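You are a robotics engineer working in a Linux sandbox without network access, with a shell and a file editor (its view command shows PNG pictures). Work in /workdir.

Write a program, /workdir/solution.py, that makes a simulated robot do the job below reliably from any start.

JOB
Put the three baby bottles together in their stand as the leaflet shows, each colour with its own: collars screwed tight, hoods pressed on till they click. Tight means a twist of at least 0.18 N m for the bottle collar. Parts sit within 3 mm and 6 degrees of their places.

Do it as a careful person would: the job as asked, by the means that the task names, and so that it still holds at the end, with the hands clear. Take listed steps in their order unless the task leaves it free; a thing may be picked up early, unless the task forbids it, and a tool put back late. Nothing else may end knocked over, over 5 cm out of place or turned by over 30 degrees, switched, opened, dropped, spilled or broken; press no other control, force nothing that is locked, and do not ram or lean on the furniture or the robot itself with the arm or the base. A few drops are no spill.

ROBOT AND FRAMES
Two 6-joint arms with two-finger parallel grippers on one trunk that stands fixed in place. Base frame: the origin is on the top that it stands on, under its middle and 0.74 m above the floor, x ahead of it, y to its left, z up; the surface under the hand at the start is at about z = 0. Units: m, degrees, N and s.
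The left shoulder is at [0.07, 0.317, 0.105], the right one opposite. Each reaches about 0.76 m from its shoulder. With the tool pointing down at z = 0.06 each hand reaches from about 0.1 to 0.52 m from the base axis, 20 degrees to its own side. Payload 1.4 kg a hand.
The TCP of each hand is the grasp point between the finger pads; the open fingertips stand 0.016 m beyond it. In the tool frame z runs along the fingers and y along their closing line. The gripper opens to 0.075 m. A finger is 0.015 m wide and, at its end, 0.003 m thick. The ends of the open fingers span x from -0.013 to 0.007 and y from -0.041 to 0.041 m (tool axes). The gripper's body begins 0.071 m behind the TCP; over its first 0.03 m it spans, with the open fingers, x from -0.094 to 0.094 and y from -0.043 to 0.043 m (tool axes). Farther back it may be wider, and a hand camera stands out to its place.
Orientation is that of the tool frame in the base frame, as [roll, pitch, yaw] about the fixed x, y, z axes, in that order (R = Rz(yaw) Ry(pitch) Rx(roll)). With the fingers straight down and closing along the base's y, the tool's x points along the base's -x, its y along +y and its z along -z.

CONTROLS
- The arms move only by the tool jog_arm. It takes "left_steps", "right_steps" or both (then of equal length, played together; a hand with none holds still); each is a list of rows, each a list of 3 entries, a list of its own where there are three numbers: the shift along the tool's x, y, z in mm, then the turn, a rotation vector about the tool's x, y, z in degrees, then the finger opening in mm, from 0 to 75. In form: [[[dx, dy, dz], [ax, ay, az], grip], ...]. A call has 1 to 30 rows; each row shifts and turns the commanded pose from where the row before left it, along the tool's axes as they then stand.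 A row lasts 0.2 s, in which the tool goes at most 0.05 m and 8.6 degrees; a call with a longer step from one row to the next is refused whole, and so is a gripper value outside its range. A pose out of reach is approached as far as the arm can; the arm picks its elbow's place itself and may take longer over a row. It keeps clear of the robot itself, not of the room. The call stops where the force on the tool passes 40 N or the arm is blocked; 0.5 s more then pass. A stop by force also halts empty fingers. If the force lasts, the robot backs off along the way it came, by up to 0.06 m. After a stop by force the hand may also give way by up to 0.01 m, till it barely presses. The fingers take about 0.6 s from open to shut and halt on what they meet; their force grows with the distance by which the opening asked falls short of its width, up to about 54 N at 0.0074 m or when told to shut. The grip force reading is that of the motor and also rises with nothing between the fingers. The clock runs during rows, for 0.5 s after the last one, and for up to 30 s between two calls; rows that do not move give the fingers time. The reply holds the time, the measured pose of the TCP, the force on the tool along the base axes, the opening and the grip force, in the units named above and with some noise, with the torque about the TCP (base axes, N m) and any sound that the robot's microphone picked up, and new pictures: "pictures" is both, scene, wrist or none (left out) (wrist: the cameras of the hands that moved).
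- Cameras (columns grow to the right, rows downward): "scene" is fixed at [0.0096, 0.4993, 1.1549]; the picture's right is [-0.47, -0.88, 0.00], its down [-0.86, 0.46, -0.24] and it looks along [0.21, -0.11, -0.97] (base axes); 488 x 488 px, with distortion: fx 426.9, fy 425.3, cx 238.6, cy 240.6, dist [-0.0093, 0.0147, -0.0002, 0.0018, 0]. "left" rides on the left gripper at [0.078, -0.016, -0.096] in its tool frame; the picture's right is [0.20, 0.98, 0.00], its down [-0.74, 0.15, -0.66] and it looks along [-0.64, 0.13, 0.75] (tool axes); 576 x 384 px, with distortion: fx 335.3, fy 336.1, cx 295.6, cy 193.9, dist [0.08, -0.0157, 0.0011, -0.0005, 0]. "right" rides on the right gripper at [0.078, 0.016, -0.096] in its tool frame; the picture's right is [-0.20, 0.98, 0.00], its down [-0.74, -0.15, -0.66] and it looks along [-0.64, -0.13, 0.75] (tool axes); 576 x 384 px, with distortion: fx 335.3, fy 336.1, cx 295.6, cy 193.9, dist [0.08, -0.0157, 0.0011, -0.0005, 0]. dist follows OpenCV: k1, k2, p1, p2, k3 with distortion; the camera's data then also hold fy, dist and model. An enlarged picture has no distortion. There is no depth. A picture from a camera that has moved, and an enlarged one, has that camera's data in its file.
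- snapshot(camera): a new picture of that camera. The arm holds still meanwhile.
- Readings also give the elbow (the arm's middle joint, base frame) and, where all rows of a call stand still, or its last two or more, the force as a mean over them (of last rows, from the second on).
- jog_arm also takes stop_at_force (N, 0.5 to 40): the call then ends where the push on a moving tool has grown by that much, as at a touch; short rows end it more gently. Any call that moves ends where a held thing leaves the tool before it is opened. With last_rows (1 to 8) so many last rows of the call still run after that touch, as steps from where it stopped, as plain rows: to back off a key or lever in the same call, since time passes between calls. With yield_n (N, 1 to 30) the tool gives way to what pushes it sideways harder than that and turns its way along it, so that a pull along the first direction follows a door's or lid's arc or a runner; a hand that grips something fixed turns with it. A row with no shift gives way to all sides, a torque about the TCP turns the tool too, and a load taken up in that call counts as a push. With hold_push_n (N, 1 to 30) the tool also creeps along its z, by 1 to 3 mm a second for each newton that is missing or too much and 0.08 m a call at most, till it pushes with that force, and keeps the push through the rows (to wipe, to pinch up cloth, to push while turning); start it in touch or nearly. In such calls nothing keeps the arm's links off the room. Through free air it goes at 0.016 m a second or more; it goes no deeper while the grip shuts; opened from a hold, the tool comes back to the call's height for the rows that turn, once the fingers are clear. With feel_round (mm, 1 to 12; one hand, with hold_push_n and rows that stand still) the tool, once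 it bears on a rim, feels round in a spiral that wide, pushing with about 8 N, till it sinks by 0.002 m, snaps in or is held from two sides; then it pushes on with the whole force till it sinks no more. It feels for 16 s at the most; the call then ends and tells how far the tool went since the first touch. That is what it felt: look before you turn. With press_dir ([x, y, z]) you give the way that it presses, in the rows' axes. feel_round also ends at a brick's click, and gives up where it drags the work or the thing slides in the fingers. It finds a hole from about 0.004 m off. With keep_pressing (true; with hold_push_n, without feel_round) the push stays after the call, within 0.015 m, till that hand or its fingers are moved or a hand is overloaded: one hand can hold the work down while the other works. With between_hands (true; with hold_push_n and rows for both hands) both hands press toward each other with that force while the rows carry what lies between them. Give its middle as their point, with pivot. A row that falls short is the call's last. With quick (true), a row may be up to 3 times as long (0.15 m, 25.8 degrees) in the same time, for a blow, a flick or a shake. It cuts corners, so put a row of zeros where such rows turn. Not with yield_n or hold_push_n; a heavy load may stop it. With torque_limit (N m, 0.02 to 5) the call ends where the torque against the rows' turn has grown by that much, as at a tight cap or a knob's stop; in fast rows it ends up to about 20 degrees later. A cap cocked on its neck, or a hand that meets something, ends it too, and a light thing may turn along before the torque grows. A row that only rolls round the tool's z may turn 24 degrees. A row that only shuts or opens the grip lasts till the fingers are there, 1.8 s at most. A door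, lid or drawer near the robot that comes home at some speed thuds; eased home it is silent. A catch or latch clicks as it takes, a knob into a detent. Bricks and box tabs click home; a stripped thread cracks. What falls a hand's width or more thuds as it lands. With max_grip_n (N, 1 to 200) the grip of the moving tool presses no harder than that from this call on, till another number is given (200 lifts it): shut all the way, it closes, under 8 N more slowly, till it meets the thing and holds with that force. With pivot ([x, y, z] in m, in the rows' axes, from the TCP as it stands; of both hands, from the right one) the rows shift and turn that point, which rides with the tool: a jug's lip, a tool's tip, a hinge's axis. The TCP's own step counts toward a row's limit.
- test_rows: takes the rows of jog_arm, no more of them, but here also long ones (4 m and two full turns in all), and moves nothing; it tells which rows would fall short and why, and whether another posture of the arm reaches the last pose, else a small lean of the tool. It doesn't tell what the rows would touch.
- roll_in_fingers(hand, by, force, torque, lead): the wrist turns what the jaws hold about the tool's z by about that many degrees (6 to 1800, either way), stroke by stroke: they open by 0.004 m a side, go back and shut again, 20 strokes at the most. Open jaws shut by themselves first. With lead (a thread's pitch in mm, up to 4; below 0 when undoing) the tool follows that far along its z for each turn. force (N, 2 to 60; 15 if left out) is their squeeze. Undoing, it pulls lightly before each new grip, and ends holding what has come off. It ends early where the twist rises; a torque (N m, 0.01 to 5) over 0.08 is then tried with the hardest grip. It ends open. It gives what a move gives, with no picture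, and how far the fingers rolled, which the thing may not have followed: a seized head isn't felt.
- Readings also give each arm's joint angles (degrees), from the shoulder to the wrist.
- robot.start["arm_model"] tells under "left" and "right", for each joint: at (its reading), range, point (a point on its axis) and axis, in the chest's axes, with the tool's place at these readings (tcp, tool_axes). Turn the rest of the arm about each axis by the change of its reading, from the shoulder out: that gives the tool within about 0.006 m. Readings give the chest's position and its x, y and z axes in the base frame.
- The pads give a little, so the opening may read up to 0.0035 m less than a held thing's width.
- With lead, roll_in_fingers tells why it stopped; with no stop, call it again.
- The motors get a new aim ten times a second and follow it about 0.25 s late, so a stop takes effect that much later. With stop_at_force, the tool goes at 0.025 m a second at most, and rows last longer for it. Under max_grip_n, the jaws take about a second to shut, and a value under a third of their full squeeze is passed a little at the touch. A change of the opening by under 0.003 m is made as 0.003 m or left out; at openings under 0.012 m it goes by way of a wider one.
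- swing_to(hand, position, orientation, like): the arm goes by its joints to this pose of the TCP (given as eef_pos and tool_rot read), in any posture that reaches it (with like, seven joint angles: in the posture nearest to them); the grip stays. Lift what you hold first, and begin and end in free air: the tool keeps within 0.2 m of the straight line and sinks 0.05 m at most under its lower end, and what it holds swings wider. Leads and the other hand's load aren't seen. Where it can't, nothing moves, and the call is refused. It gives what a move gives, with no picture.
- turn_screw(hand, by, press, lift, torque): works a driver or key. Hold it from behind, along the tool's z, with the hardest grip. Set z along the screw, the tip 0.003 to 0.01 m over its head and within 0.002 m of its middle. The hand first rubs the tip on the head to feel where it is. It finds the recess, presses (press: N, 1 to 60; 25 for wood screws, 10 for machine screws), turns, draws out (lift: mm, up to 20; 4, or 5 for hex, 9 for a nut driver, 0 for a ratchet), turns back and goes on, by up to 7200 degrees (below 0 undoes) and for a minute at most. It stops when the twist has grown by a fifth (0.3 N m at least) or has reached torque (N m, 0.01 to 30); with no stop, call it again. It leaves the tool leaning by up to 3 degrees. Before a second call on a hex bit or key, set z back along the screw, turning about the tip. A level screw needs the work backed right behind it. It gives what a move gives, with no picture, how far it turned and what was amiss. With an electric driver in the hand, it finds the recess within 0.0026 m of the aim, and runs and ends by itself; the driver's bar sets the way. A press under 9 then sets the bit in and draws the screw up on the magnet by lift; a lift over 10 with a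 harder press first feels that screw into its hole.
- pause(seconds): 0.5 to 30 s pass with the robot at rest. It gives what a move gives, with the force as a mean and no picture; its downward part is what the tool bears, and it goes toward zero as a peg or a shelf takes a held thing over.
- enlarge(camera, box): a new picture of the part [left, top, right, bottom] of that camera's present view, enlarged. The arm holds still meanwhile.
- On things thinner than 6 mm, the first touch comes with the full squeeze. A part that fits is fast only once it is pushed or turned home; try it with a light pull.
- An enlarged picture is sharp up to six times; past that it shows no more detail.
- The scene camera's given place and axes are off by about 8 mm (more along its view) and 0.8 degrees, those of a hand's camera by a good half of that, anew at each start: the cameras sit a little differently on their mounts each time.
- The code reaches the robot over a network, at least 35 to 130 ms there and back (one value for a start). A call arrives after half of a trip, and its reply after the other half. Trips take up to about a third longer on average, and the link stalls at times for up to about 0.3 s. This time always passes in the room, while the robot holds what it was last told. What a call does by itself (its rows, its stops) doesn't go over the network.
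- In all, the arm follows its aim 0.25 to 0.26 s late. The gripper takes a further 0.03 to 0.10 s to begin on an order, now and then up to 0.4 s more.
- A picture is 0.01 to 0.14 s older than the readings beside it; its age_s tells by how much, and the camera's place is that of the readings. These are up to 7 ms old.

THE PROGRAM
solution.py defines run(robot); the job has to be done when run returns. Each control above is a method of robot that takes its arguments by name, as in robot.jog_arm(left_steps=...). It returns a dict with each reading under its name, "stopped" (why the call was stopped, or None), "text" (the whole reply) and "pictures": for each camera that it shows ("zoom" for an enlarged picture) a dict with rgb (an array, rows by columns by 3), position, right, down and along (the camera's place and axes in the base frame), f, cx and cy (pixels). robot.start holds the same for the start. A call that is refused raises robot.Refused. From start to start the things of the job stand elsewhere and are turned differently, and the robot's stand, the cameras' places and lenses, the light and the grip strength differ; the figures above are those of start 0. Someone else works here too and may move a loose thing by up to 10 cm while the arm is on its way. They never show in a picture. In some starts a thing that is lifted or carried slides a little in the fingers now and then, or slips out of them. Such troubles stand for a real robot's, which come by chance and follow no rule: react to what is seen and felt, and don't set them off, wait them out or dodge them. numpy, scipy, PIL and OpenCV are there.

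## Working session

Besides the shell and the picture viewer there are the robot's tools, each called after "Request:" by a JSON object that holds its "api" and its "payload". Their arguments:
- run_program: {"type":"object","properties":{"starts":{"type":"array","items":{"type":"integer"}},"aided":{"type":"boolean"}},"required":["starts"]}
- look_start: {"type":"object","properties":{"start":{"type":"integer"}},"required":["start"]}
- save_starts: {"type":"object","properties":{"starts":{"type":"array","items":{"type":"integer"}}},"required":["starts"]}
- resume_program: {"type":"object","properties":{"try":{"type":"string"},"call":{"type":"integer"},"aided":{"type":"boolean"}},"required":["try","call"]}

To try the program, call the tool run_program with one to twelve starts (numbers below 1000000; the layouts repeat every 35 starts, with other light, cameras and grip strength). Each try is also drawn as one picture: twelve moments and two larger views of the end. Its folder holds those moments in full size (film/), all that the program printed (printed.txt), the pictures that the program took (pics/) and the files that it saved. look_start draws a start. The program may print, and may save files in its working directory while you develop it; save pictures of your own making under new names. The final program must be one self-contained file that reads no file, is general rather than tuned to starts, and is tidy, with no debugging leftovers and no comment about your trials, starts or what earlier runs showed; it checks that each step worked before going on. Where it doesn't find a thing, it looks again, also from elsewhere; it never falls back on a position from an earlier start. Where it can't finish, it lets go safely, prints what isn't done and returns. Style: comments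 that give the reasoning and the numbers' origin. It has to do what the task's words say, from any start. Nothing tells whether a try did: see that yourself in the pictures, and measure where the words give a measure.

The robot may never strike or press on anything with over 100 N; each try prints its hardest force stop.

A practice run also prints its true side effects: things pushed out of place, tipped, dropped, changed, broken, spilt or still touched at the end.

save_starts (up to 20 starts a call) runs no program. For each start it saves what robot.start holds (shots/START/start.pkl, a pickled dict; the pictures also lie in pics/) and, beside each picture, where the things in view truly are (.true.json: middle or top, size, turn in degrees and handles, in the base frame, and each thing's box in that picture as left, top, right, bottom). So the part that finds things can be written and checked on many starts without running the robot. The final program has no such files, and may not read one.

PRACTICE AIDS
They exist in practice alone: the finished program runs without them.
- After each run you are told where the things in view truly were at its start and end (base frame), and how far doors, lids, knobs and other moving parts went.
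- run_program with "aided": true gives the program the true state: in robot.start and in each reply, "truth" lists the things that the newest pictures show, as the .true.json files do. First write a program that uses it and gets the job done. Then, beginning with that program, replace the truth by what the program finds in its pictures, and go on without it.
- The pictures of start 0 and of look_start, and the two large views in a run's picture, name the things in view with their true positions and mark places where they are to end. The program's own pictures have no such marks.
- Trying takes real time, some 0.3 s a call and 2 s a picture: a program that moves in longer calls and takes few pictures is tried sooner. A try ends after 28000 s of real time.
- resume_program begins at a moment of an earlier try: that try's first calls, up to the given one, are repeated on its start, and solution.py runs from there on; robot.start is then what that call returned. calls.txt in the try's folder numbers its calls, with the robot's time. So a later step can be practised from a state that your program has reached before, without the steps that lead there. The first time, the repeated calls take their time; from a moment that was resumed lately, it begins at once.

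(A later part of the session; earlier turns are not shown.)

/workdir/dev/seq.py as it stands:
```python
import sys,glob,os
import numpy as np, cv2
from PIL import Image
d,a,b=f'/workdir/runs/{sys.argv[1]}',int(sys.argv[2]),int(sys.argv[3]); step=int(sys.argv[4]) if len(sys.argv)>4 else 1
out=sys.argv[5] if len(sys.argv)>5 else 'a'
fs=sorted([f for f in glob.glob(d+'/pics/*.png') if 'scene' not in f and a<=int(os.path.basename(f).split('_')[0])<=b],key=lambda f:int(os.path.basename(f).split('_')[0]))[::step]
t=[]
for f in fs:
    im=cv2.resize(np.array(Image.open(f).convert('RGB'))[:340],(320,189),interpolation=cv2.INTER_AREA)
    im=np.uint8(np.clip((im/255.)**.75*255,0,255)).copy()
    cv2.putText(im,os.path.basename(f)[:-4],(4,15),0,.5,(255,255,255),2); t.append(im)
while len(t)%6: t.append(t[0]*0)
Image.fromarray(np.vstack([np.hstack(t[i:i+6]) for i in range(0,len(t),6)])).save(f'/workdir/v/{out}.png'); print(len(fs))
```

```bash
cd /workdir && cmp solution.py old/solution_run063.py && ls src && wc -l src/* && ls runs/064_start2113/pics | grep png | tr '\n' ' ' && python3 dev/seq.py 064_start2113 0 100 1 a
```

```text
00_head.py
10_kin.py
15_parts.py
17_hand.py
18_faults.py
20_sight.py
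30_world.py
40_plan.py
45_arm.py
47_hold.py
50_job.py
60_job.py
    84 src/00_head.py
    67 src/10_kin.py
    87 src/15_parts.py
    59 src/17_hand.py
    27 src/18_faults.py
   417 src/20_sight.py
   323 src/30_world.py
   118 src/40_plan.py
   179 src/45_arm.py
   106 src/47_hold.py
   164 src/50_job.py
   698 src/60_job.py
  2329 total
000_left.png 000_right.png 000_scene.png 008_left.png 011_left.png 013_left.png 016_left.png 018_left.png 021_left.png 026_right.png 029_right.png 031_right.png 034_right.png 036_right.png 039_right.png 041_right.png 044_right.png 046_right.png 049_right.png 051_right.png 054_right.png 056_right.png 061_left.png 064_left.png 067_left.png 069_left.png 072_left.png 074_left.png 077_left.png 079_left.png 082_left.png 084_left.png 086_left.png 089_left.png 091_left.png 34
```

View /workdir/v/a.png

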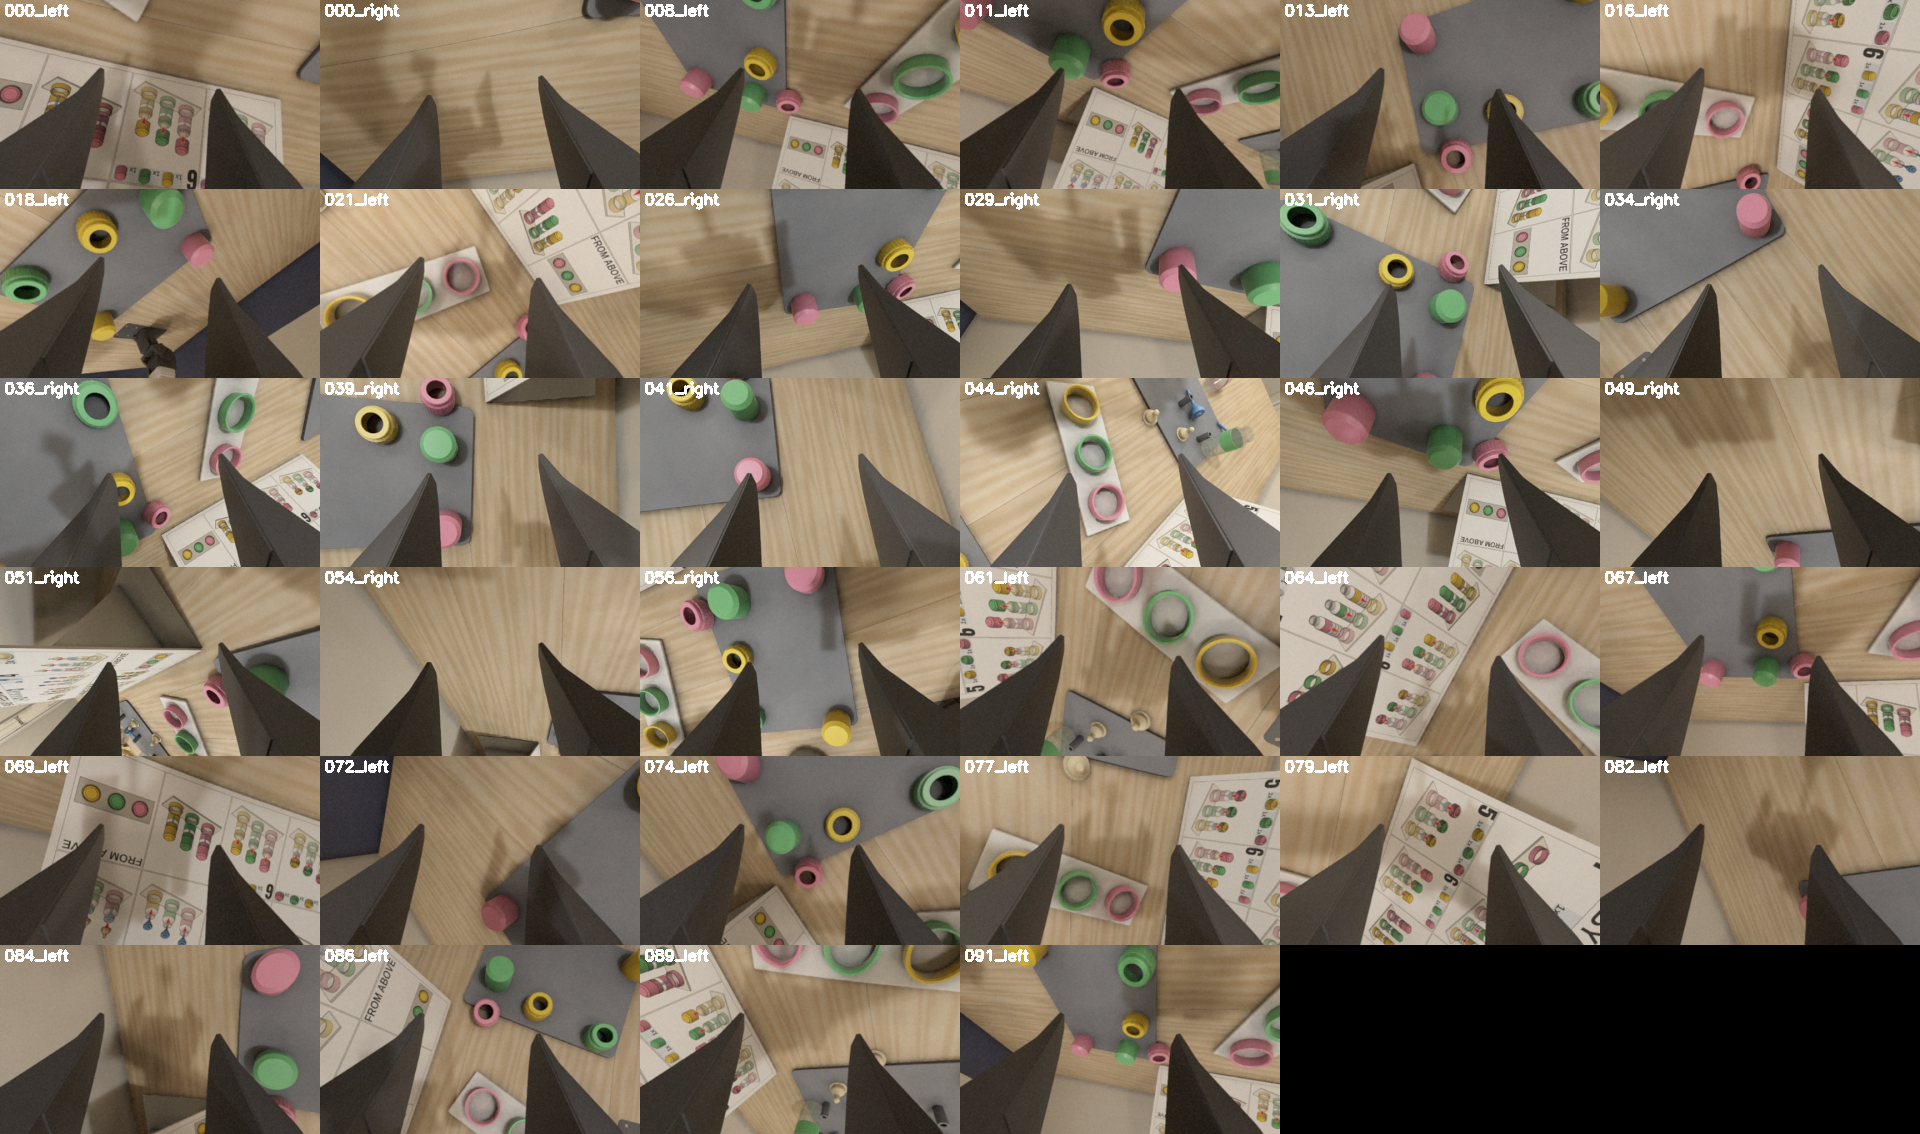

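View /workdir/runs/064_start2113/film.png

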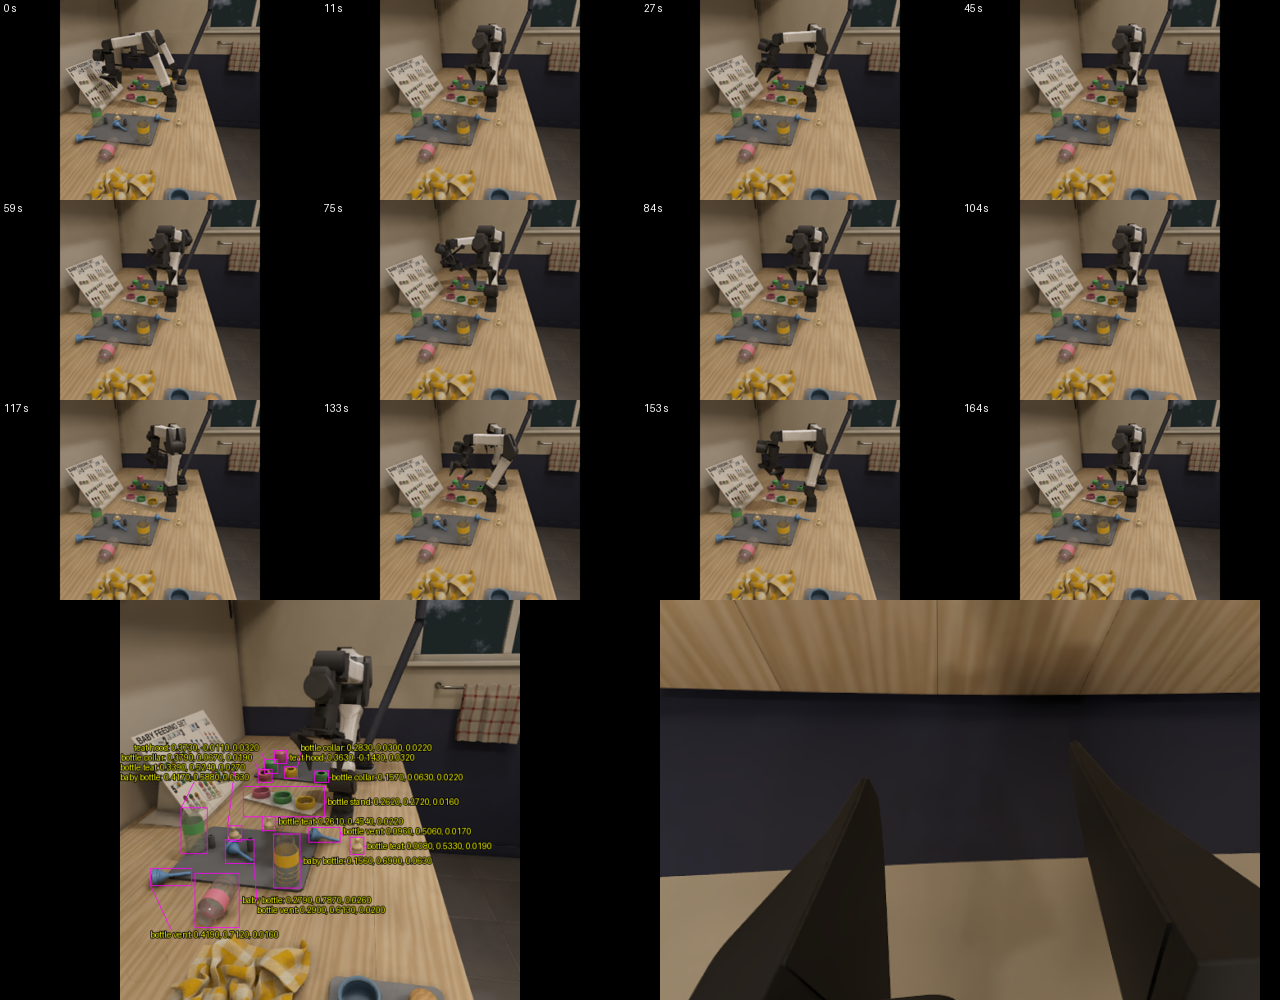

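```bash
cd /workdir && cat src/50_job.py src/30_world.py
```

```text
# ------------------------------------------------------------------------------ looking about

class Scout:
    """Moves the arms through the room and keeps the picture of it up to date."""

    def __init__(self, robot):
        self.arms = [Arm(robot, side) for side in SIDES]
        self.world, self.table = World(self.arms), Table()
        self.lookouts = {arm: lookouts(arm) for arm in self.arms}
        self.open_view = {arm: View(arm, robot.start["pictures"][arm.side]) for arm in self.arms}
        self.busy, self.eyes, self.stacks = None, [], {}
        # Till the survey knows better, a standing bottle may be anywhere and the walls are near.
        self.pegs, self.leaflet, self.wall, self.floor = [], (.45, -1, 1), -.6, .125
        self.area = np.stack(np.meshgrid(np.arange(.02, .64, .04), np.arange(-.84, .9, .04), [.02]), -1).reshape(-1, 3)

    def room(self, arm, but=()):
        """The room as this arm finds it, with the other one parked."""
        other = self.arms[arm is self.arms[0]]
        (joints, axes, _), tip = chain(other.foot(), PARKED[other.side]), forward(other.foot(), PARKED[other.side])[0]
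        rods = [(0 * UP, UP, .045), (0 * UP, .14 * UP, .07), (joints[4], tip, .1)]      # the camera's mast; that hand
        for base in BASE.values():                  # each arm's post, and its foot plate with the guard's margin
            rods += [(base, base + .1 * UP, LINK), (base - [0, .125, 0], base + [0, .125, 0], .052)]
        rods += [(joints[1] - .055 * axes[1], joints[1] + .055 * axes[1], .05)]
        rods += [(a, b, .055) for a, b in zip(joints[1:4], joints[2:5])]
        things = [t for t in self.world.things if not t.holder and t not in but]
        return Room(things, self.pegs, rods, self.leaflet, self.wall, self.floor)

    def park(self):
        if self.busy:
            self.busy.follow(route(self.busy, PARKED[self.busy.side], self.room(self.busy)))
        self.busy = None

    def go(self, arm, q):
        if arm is not self.busy:
            self.park()
        self.busy = arm
        arm.follow(route(arm, q, self.room(arm)))

    def look(self, arm):
        covered = [part for stack in self.stacks.values() for part in stack[2:-1]]
        return self.world.study(arm.snapshot().developed(), covered)

    def face(self, arms, points, need, thing=None):
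        """Bring a camera to where it shows the most of the points, each counted by its need, and from
        another side than the last looks. Returns that arm; the need of what it shows is cut."""
        choices = []
        for arm in arms:
            q, view, room = self.lookouts[arm], self.open_view[arm], self.room(arm, [thing])
            (p, R), (place, axes) = forward(arm.foot(), q), arm.camera()
            eyes = p + R @ place
            rays = np.float32(points[need > .01]) - np.float32(eyes[:, None])
            local = rays @ np.float32(R @ axes)
            clearing = cv2.distanceTransform(np.uint8(~view.finger_mask()), cv2.DIST_L2, 0)
            shows = ramp(sample(clearing, view.pixel(local)) * local[..., 2] / view.f, .012, .05 if thing else .035)
            shows *= ramp(-norm(rays, axis=-1), -.55, -.15 if thing else -.3)
            gain = shows @ need[need > .01] / (1 + .08 * norm(q - arm.posture(), axis=1))
            gain *= 1 if arm is self.busy else .6   # changing arms takes a while
            for eye in self.eyes[-8:]:
                gain *= .3 + .7 * ramp(norm(eyes - eye, axis=1), .03, .14)
            if thing:                               # neither end on nor grazing
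                slant = deg(np.arccos(abs(unit(rays[:, 0]) @ thing.axis)))
                gain *= ramp(slant, 5, 35) * ramp(-unit(rays[:, 0])[:, 2], .2, .6)
            best = np.argsort(-gain * (arm.leeway(q) > .03))[:400]
            best = best[room.gap_at(arm.foot(), q[best], hand_balls(arm.side, OPEN)) > .03]
            if thing and len(best):
                sight = eyes[best, None] + rays[best] * np.linspace(.3, .92, 12)[:, None]
                gain[best] *= .3 + .7 * ramp(room.gap(sight, 0), .005, .025)
            choices += [(gain[i], arm, q[i], eyes[i], shows[i]) for i in best]
        for _, arm, q, eye, shows in sorted(choices, key=lambda choice: -choice[0])[:1]:
            self.eyes.append(eye)
            arm.grip = OPEN
            self.go(arm, q)
            need[need > .01] *= 1 - .6 * shows
            return arm
        raise Trouble("no place to look from")

    def near(self, thing):
        arm = min(self.arms, key=lambda a: norm(thing.place - a.foot()) - .08 * (a is self.busy))
        return self.face([arm], thing.middle()[None], np.ones(1), thing)

    def inspect(self, thing):
        return self.look(self.near(thing))

    def best(self, colour, kind):
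        """The loose things of a sort, the surest first."""
        things = [t for t in self.world.things if (t.colour, t.kind) == (colour, kind) and not t.seated]
        return sorted(things, key=lambda t: -min(t.credit, 1.3 * SURE) - t.best)

    def survey(self):
        """Calibrate both arms, and find the stand, the parts and what else is in the way."""
        for arm in self.arms:
            # The wrist is near the end of its range, so the hand leans outward as it rises.
            (p, R), pitch_axis = arm.pose(), chain(0, arm.posture())[1][1]
            arm.slide(p + (.2 - p[2]) * UP, turn(rad(-22) * pitch_axis) @ R, .03)
            arm.follow([PARKED[arm.side]])
        views, (x, y, _) = [], self.area.T
        for arm in self.arms:
            need, own = 1. * (x > .15) * (x < .52) * (abs(y - arm.foot()[1] / 3) < .33), []
            while len(own) < 6:
                own.append(self.face([arm], self.area, need).snapshot())
            arm.wood = wood_tint(own)
            self.world.learn_mount(own)
            for view in own:
                self.world.study(view.developed())
            views += own

        def sweep(need, enough, most):
            for _ in range(most):
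                if enough():
                    break
                doubtful = [t.middle() for t in self.world.things if t.credit < SURE]
                points, needs = np.array([*self.area, *doubtful]), np.r_[need, [6] * len(doubtful)]
                arm = self.face(self.arms, points, needs)
                views.append(arm.snapshot())
                self.world.study(views[-1].developed())
                need[:] = np.maximum(needs[:len(need)], .02 * (need > 0))

        rings = {(colour, "ring") for colour in COLOURS}
        sweep(1. * (x > .15) * (abs(y) < .45), lambda: not rings & self.world.missing(), 20)
        if rings & self.world.missing():
            raise Trouble("the stand was not found")
        self.stacks = {colour: self.best(colour, "ring")[:1] for colour in COLOURS}
        for ring, in self.stacks.values():
            ring.seated = True
        # The boards lie on either side of the stand, the leaflet behind it, a wall beyond the right board.
        middle = np.mean([ring.place[1] for ring, in self.stacks.values()])
        self.wall, self.leaflet = min(middle - .75, -.6), (.45, middle - .31, middle + .31)
        self.area = self.area[abs(y - middle - .02) < .58]
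        need = 1. * (norm(self.area[:, None] - list(BASE.values()), axis=-1).min(1) > .09)
        sweep(need, lambda: (need > .45).mean() < .04 and not self.world.missing(), 45)
        for view in views:
            self.table.add(view.developed())
        self.leaflet = self.world.leaflet = self.table.leaflet(middle)
        self.world.weed()
        sweep(need, lambda: not self.world.missing(), 15)
        self.pegs, self.floor = self.table.pegs(self.world.things, self.leaflet), BOARD
        for thing in [t for t in self.world.things if t.credit <= SURE and not t.seated]:
            if (thing.colour, thing.kind) not in self.world.missing():
                self.world.remove(thing)

    def find(self, colour, kind, skip=0):
        """A loose part of this sort, just seen from near by. One that is gone is sought where it
        was first, and then all over the table."""
        need = np.full(len(self.area), .05)
        for looks in range(30):
            parts = self.best(colour, kind)
            if looks > 5:                           # something may have knocked it over
                self.world.dropped.add((colour, kind))
            if not parts:
                for place in self.world.last_seen.pop((colour, kind), []):
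                    need += np.exp(-norm(self.area[:, :2] - place[:2], axis=1) ** 2 / .12 ** 2)
                need /= need.max()
                self.look(self.face(self.arms, self.area, need))
                continue
            part = parts[skip % len(parts)]
            score = self.inspect(part).get(part)
            if score is None:
                part.credit -= .15
            unsure = self.world.two_faced(part) and part.sense < (.15 if kind == "bottle" else .08)
            if score and part in self.world.things and part.credit > SURE and not unsure:
                return part
        raise Trouble(f"no {colour} {kind} found")


# ------------------------------------------------------------------------------ what is where

CELL = .003
SURE = 1.2                                          # credit that no single picture can give


class World:
    """One Kalman filter over both arms' faults and all things' places and axes. Each sighting thus
    both finds a thing and calibrates the arm, and the newest one counts most where the hand now is."""

    def __init__(self, arms):
        self.arms, self.things = arms, []
        self.covariance = block_diag(fault_covariance(), fault_covariance())
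        self.looked_from = {arm: arm.motors for arm in arms}
        self.last_seen = {}                         # where each sort of part last went missing
        self.leaflet = 1, 0, 0                      # x of its foot, least and most y; once they are known
        self.dropped = set()                        # the sorts that may lie any way up

    def rows(self, member):
        size = len(FAULT_SPREAD)
        if member in self.arms:
            return size * self.arms.index(member) + np.arange(size)
        return 2 * size + 6 * self.things.index(member) + np.arange(6)

    def add(self, thing, shift, tilt):
        self.things.append(thing)
        self.covariance = block_diag(self.covariance, thing.spread(shift, tilt))

    def remove(self, thing):
        for axis in (0, 1):
            self.covariance = np.delete(self.covariance, self.rows(thing), axis)
        self.things.remove(thing)

    def lose(self, thing):
        if thing.rested or thing.holder:
            place = thing.holder.pose()[0] if thing.holder else thing.place
            self.last_seen.setdefault((thing.colour, thing.kind), []).append(place)
        self.remove(thing)

    def renew(self, thing, pose, shift, tilt, holder=None):
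        """Start a thing afresh at the pose of another."""
        self.remove(thing)
        thing.place, thing.axis, thing.dent, thing.holder = pose.place, pose.axis, pose.dent, holder
        self.add(thing, shift, tilt)

    def shake(self, things, shift, tilt=0.):
        """These things may have been moved a little, all as one."""
        rows = np.concatenate([self.rows(thing) for thing in things])
        self.covariance[np.ix_(rows, rows)] += np.tile(things[0].spread(shift, tilt), (len(things),) * 2)

    def joined(self, rates):
        whole = np.zeros((len(next(iter(rates.values()))), len(self.covariance)))
        for member, rate in rates.items():
            whole[:, self.rows(member)] = rate
        return whole

    def learn(self, rates, misfit, noise, limit=np.inf):
        """Take in a measurement that misses its forecast by `misfit` and changes with the members at
        these rates. One that is off by many times the spread counts less; beyond `limit`, not at all."""
        rates = self.joined(rates)
        shared = self.covariance @ rates.T
        spread = rates @ shared + noise
        surprise = misfit @ np.linalg.solve(spread, misfit)
        if surprise > limit:
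            return False
        gain = np.linalg.solve(spread * max(1, surprise / (6 + 2 * len(misfit))), shared.T).T
        self.covariance = self.covariance - gain @ shared.T
        self.covariance = (self.covariance + self.covariance.T) / 2
        change = gain @ misfit
        for arm in self.arms:
            arm.faults = arm.faults + change[self.rows(arm)]
        for thing in self.things:
            thing.nudge(change[self.rows(thing)])
        return True

    def learn_mount(self, views):
        """Where the fingers show tells how the camera sits on the hand."""
        arm, misfit, mount = views[0].arm, mount_misfit(views), slice(MOUNT_SHIFT.start, MOUNT_TURN.stop)
        spread, x = FAULT_SPREAD[mount], np.zeros(6)

        def residuals(x):
            return np.r_[misfit(np.r_[np.zeros(mount.start), x * spread, 0, 0, 0]) / 2, x]

        def rates(x):
            return np.array([residuals(x + e) - residuals(x - e) for e in .02 * np.eye(6)]).T / .04

        for softness in (10, 3, .7):
            best = least_squares(residuals, x, rates, loss="cauchy", f_scale=softness)
            x = best.x
        arm.faults[mount], rows = x * spread, self.rows(arm)[mount]
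        information = best.jac.T @ best.jac + np.eye(6)
        self.covariance[np.ix_(rows, rows)] = np.linalg.inv(information) * np.outer(spread, spread)

    def rest(self, thing):
        """A loose thing touches the table or a board; a ring stands level on its plate."""
        thing.rested = True
        if thing.kind == "ring":
            misfit = np.r_[BOARD, 0, 0] - thing.state()[2:5]
            self.learn({thing: np.eye(6)[2:5]}, misfit, np.diag([.0003, .002, .002]) ** 2, 60)
            return
        r, h, z = thing.lowest()
        rate = np.r_[UP, -r * unit(thing.axis[:2]), h]
        self.learn({thing: rate[None]}, np.array([BOARD / 2 - z]), np.array([[.004 ** 2]]), 16)

    def tie(self, thing, base, height, shift, tilt):
        """The thing sits on the other's axis at this height, within a shift and a tilt."""
        rate = np.eye(6) + height * np.eye(6, k=3)
        self.learn({thing: np.eye(6), base: -rate}, rate @ base.state() - thing.state(),
                   np.diag(np.r_[shift, tilt, tilt, 1] ** 2))

    def forecast(self, view, thing):
        """The thing in the camera's frame, and how that changes with the arm's faults and its own state."""
        arm, small = view.arm, 1e-5
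        faults = arm.faults + np.r_[[0 * arm.faults], small * np.eye(len(arm.faults))]
        p, R = arm.camera(faults) if thing.holder else view.pose(faults)
        states = np.c_[apply(R.swapaxes(1, 2), thing.place - p), thing.axis @ R]
        return thing.within(p[0], R[0]), {arm: (states[1:] - states[0]).T / small, thing: block_diag(R[0].T, R[0].T)}

    def take_in(self, view, thing, sighting, limit):
        guess, rates = self.forecast(view, thing)
        return self.learn(rates, sighting.thing.state() - guess.state(), sighting.covariance, limit)

    def in_view(self, view):
        """The things in front of the camera, each in the camera's frame."""
        pose, camera = view.pose(), view.arm.camera()
        seen = {t: t.within(*camera if t.holder else pose) for t in self.things if t.holder in (None, view.arm)}
        return {t: s for t, s in seen.items() if .03 < s.middle()[2] and norm(s.middle()) < .6
                and (abs(s.middle()[:2]) - .03 < s.middle()[2] * view.centre / view.f).all()}

    def drift(self, view):
        """What was learnt of the wander fades over some 30 degrees of the joints' way."""
        arm, rows = view.arm, self.rows(view.arm)[WANDER]
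        kept = np.exp(-norm(view.motors - self.looked_from[arm]) / rad(30) - .01)
        self.looked_from[arm], arm.faults[WANDER] = view.motors, kept * arm.faults[WANDER]
        self.covariance[rows] *= kept
        self.covariance[:, rows] *= kept
        self.covariance[rows, rows] += (1 - kept ** 2) * FAULT_SPREAD[WANDER] ** 2

    def two_faced(self, thing):
        """Whether it may be the other way round. The band of a lying bottle is the same both ways, and so
        nearly is the outline of a fallen collar or hood; only printed lines and inner edges tell."""
        fallen = thing.kind in ("collar", "hood") and (thing.colour, thing.kind) in self.dropped
        return not (thing.holder or thing.seated) and (fallen or thing.kind == "bottle" and thing.axis[2] < .5)

    def in_stand(self, thing):
        """Whether it stands upright on a stack's axis."""
        return not thing.holder and thing.axis[2] > .95 and any(
            t.seated and norm((t.place - thing.place)[:2]) < .01 for t in self.things)

    def nearby(self, view, thing, others):
        """A plain sighting of a loose part that has missed its forecast, if there is one. It may have rolled,
        or the arm may err more than was thought. Over its seat, a collar or hood may also hang crooked, by 25
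        degrees about a point 13 mm below its foot; against parts of its own colour it then matches less well."""
        cases, plain = [(thing, .008, 4, .8)], []
        if thing.kind in ("collar", "hood") and self.in_stand(thing):
            cases += [(Thing(thing.kind, thing.colour, thing.at(-.01) + .013 * axis, axis), .003, 8, .66)
                      for axis in tilted(25, 8)]
        for pose, shift, tilt, enough in cases:
            guess = pose.within(*view.pose())
            sighting = fit(view, guess, guess.spread(shift, rad(tilt)), others, thing.kind == "teat")
            if sighting and sighting.score > enough and sighting.share > .5:
                plain.append(sighting)
        return max(plain, key=lambda sighting: sighting.score, default=None)

    def track(self, view, thing):
        """Follow a known thing into a view: its score, 0 if it is missing, None if it is hidden."""
        guess, rates = self.forecast(view, thing)
        rates = self.joined(rates)
        others = [seen for t, seen in self.in_view(view).items() if t is not thing]
        faint = thing.kind == "teat" or bool(thing.holder)          # a held part lies in the hand's shadow
        sighting = fit(view, guess, rates @ self.covariance @ rates.T, others, faint)
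        if not sighting or sighting.share < .25:
            return None
        # A teat's outline also fits the top of a bare vent, by up to two thirds.
        enough = .68 if thing.kind == "teat" and self.in_stand(thing) else GOOD
        taken = sighting.score >= enough and self.take_in(view, thing, sighting, 60)
        if not (taken or thing.seated or thing.holder):
            other = sighting if sighting.score > .8 and sighting.share > .5 else self.nearby(view, thing, others)
            if other:
                self.shake([thing], .01, rad(15))
                sighting, taken = other, self.take_in(view, thing, other, 60)
        if not taken:
            # From above, a bottle's band and its ring run together and match by as little as a quarter.
            merged = thing.kind in ("ring", "bottle") and .25 < sighting.score < GOOD and self.in_stand(thing)
            if merged or sighting.share < (.6 if sighting.score > .15 else .4):
                return None
            thing.credit -= SURE * sighting.share * ramp(-norm(guess.middle()), -.6, -.35)
            return 0
        # Seen from near by, true parts match by 0.8 or more, and other things by 0.67 at the most.
        thing.best = max(thing.best, sighting.score * min(sighting.share + .2, 1))
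        proven = thing.best > .72 or thing.credit > SURE or thing.seated
        thing.credit = min(thing.credit + sighting.score * sighting.share, 1.9 * SURE if proven else SURE)
        if self.two_faced(thing):
            twin = fit(view, sighting.thing.reversed(), sighting.covariance * 1e-6, others)
            thing.sense += (sighting.score - twin.score) * sighting.share if twin else 0
            if thing.sense < 0:
                thing.sense *= -1
                self.renew(thing, thing.reversed(), .003, rad(4))
        return sighting.score

    def follow(self, stacks, views):
        """Slide and turn the stand, with all that is in it, to where the views show the most of its colours."""
        parts, middle = sum(stacks, []), np.mean([stack[0].place for stack in stacks], 0)
        ticks, turns, merit = np.arange(-.08, .081, .004), about(2, rad(np.arange(-24, 25, 3))), 0
        middles = middle + np.stack(np.meshgrid(ticks, ticks, [0]), -1).reshape(-1, 3)
        for part in (part for part in parts if part.colour in COLOURS):
            r, h = np.array(OUTLINE[part.kind]).T / 1000            # two circles just inside its skin
            points = np.concatenate([part.at(height) + (r.max() - .002) * np.array(tilted(90, 10))
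                                     for height in (h.min() + .003, h.max() - .003)])
            moved = (middles[:, None, None] + (points - middle) @ turns.swapaxes(1, 2)).reshape(-1, len(points), 3)
            for view in views:
                p, R = view.pose()
                like = blur(view.likeness[part.colour], 2) * ~view.fingers
                merit += sample(like, view.pixel((moved - p) @ R)).sum(1)
        i, j = divmod(merit.argmax(), len(turns))
        for part in parts:
            part.place, part.credit = middles[i] + turns[j] @ (part.place - middle), 1.9 * SURE
        for stack in stacks:
            self.shake(stack, np.array([.003, .003, 0]))

    def missing(self):
        """The sorts of part of which not all are known for sure."""
        sure = [(t.colour, t.kind) for t in self.things if t.credit > SURE or t.seated or t.holder]
        return {(colour, kind) for colour in KINDS for kind in KINDS[colour]
                if sure.count((colour, kind)) < (3 if kind in ("vent", "teat") else 1)}

    def study(self, view, covered=()):
        """Bring everything up to date from a view; returns what `track` said of each thing."""
        self.drift(view)
        # The plainest things come first, so that the faint ones are sought in a narrow place.
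        order = sorted(self.in_view(view), key=lambda t: (not t.holder, t.kind in ("bottle", "teat"), -t.credit))
        shown = {thing: self.track(view, thing) for thing in order if thing not in covered}
        # A thing lying about that fits poorly may be of another kind, or tilted: it is sought anew.
        poor = [t for t, score in shown.items() if score is not None and not (t.seated or t.holder)
                and score < .8 and t.best < .9 and not (score and self.in_stand(t))]
        wanted = self.missing() | {(t.colour, kind) for t in poor for kind in KINDS[t.colour]}
        known = [seen for t, seen in self.in_view(view).items()
                 if t not in poor and shown.get(t) != 0 or t.seated or t.holder]
        for sighting in discover(view, known, wanted, self.dropped):
            thing = sighting.thing.carried(*view.pose())
            rivals = [t for t in self.things if not t.holder and t.colour == thing.colour
                      and norm(t.middle() - thing.middle()) < .028]
            if all(not t.seated and (shown.get(t) == 0 or sighting.score > max(shown.get(t) or 0, t.best - .05) + .06)
                   for t in rivals):
                for rival in rivals:
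                    self.remove(rival)
                self.add(thing, .1, 1)
                self.take_in(view, thing, sighting, np.inf)
                thing.credit = thing.best = sighting.score * sighting.share
        self.weed()
        return shown

    def weed(self):
        """Forget what was missed too often, what has turned out to be in the very place of a surer
        thing, and the leaflet's drawings: those seem to lie in or behind it."""
        foot, y_low, y_high = self.leaflet
        for thing in [t for t in self.things if not (t.seated or t.holder)]:
            x, y, z = thing.middle()
            double = any(t is not thing and not t.holder and t.colour == thing.colour
                         and (t.seated or t.credit >= thing.credit) and norm(t.middle() - thing.middle()) < .012
                         for t in self.things)
            if double or x > foot + .17 or x - z * np.tan(rad(30)) > foot + .004 and y_low + .015 < y < y_high - .015:
                self.remove(thing)
            elif thing.credit < .1:
                self.lose(thing)
            elif thing.credit > SURE and not thing.rested:
                self.rest(thing)


class Table:
    """What the pictures show of the top itself, averaged over all views on a grid of 3 mm: where it
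    is bare wood, how deep its tint is, and where it is black at the height of the pegs' holes."""

    def __init__(self):
        self.cells = np.stack(np.meshgrid(np.arange(0, .7, CELL), np.arange(-.9, .92, CELL), indexing="ij"), -1)
        self.sums, self.counts = np.zeros((2, 3) + self.cells.shape[:2], np.float32)

    def add(self, view):
        p, R = view.pose()
        grey = view.image.mean(2)
        wood = (abs(view.cold) < .07) & (abs(view.deep) < .2)
        around = cv2.medianBlur(grey.astype(np.uint8), 25)
        hole = ramp(1 - grey / (around + 5.), .45, .65) * (blur(wood, 6) < .5)
        for layer, (z, image) in enumerate(((0, wood), (0, np.clip(view.deep, -.25, .1)), (PEG_TOP, hole))):
            points = (self.cells - p[:2]) @ R[:2] + (z - p[2]) * R[2]
            pixels = view.pixel(points)
            usable = sample(np.float32(~view.fingers), pixels) * (norm(points, axis=-1) < .5)
            self.sums[layer] += usable * sample(np.float32(image), pixels)
            self.counts[layer] += usable

    def mean(self, layer):
        return self.sums[layer] / (self.counts[layer] + .5)

    def spots(self, radius):
        """Places 3 cm apart with bare wood all round."""
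        clearing = CELL * cv2.distanceTransform(np.uint8(self.mean(0) > .5), cv2.DIST_L2, 0)
        return self.cells[::10, ::10][clearing[::10, ::10] > radius]

    def leaflet(self, middle):
        """The leaflet's foot, 0.42 m long and roughly behind the stand, is a step from the wood's tint
        to the paper's. Returns its x and its least and most y, with room for its being askew."""
        x, y = np.moveaxis(self.cells, -1, 0)
        deep = blur(self.mean(1), 1)
        step = np.clip(np.roll(deep, 4, 0) - np.roll(deep, -4, 0), 0, .15)
        best = np.argmax(cv2.blur(step, (round(.42 / CELL), 3)) * (x > .42) * (x < .62) * (abs(y - middle) < .11))
        return x.flat[best] - .008, y.flat[best] - .222, y.flat[best] + .222

    def pegs(self, things, leaflet):
        """The row of three black spots that is not made of collars, print or the robot's screws."""
        black = np.minimum(blur(self.mean(2), 1), .3)
        x, y = np.moveaxis(self.cells, -1, 0)
        black[(x < .12) | (x > leaflet[0] - .03) & (y > leaflet[1]) & (y < leaflet[2]) | (y < leaflet[1])] = 0
        for thing in things:
            if thing.kind == "collar":
                black[norm(self.cells - thing.place[:2], axis=-1) < .045] = 0
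        rows = []
        for step in PEG_PITCH * about(2, rad(np.arange(0, 180, 1.5)))[:, :2, 0]:
            shift = np.round(step / CELL).astype(int)
            total = black + np.roll(black, shift, (0, 1)) + np.roll(black, -shift, (0, 1))
            rows.append((total.max(), self.cells.reshape(-1, 2)[total.argmax()] + np.outer([-1, 0, 1], step)))
        return max(rows, key=lambda row: row[0])[1]
```

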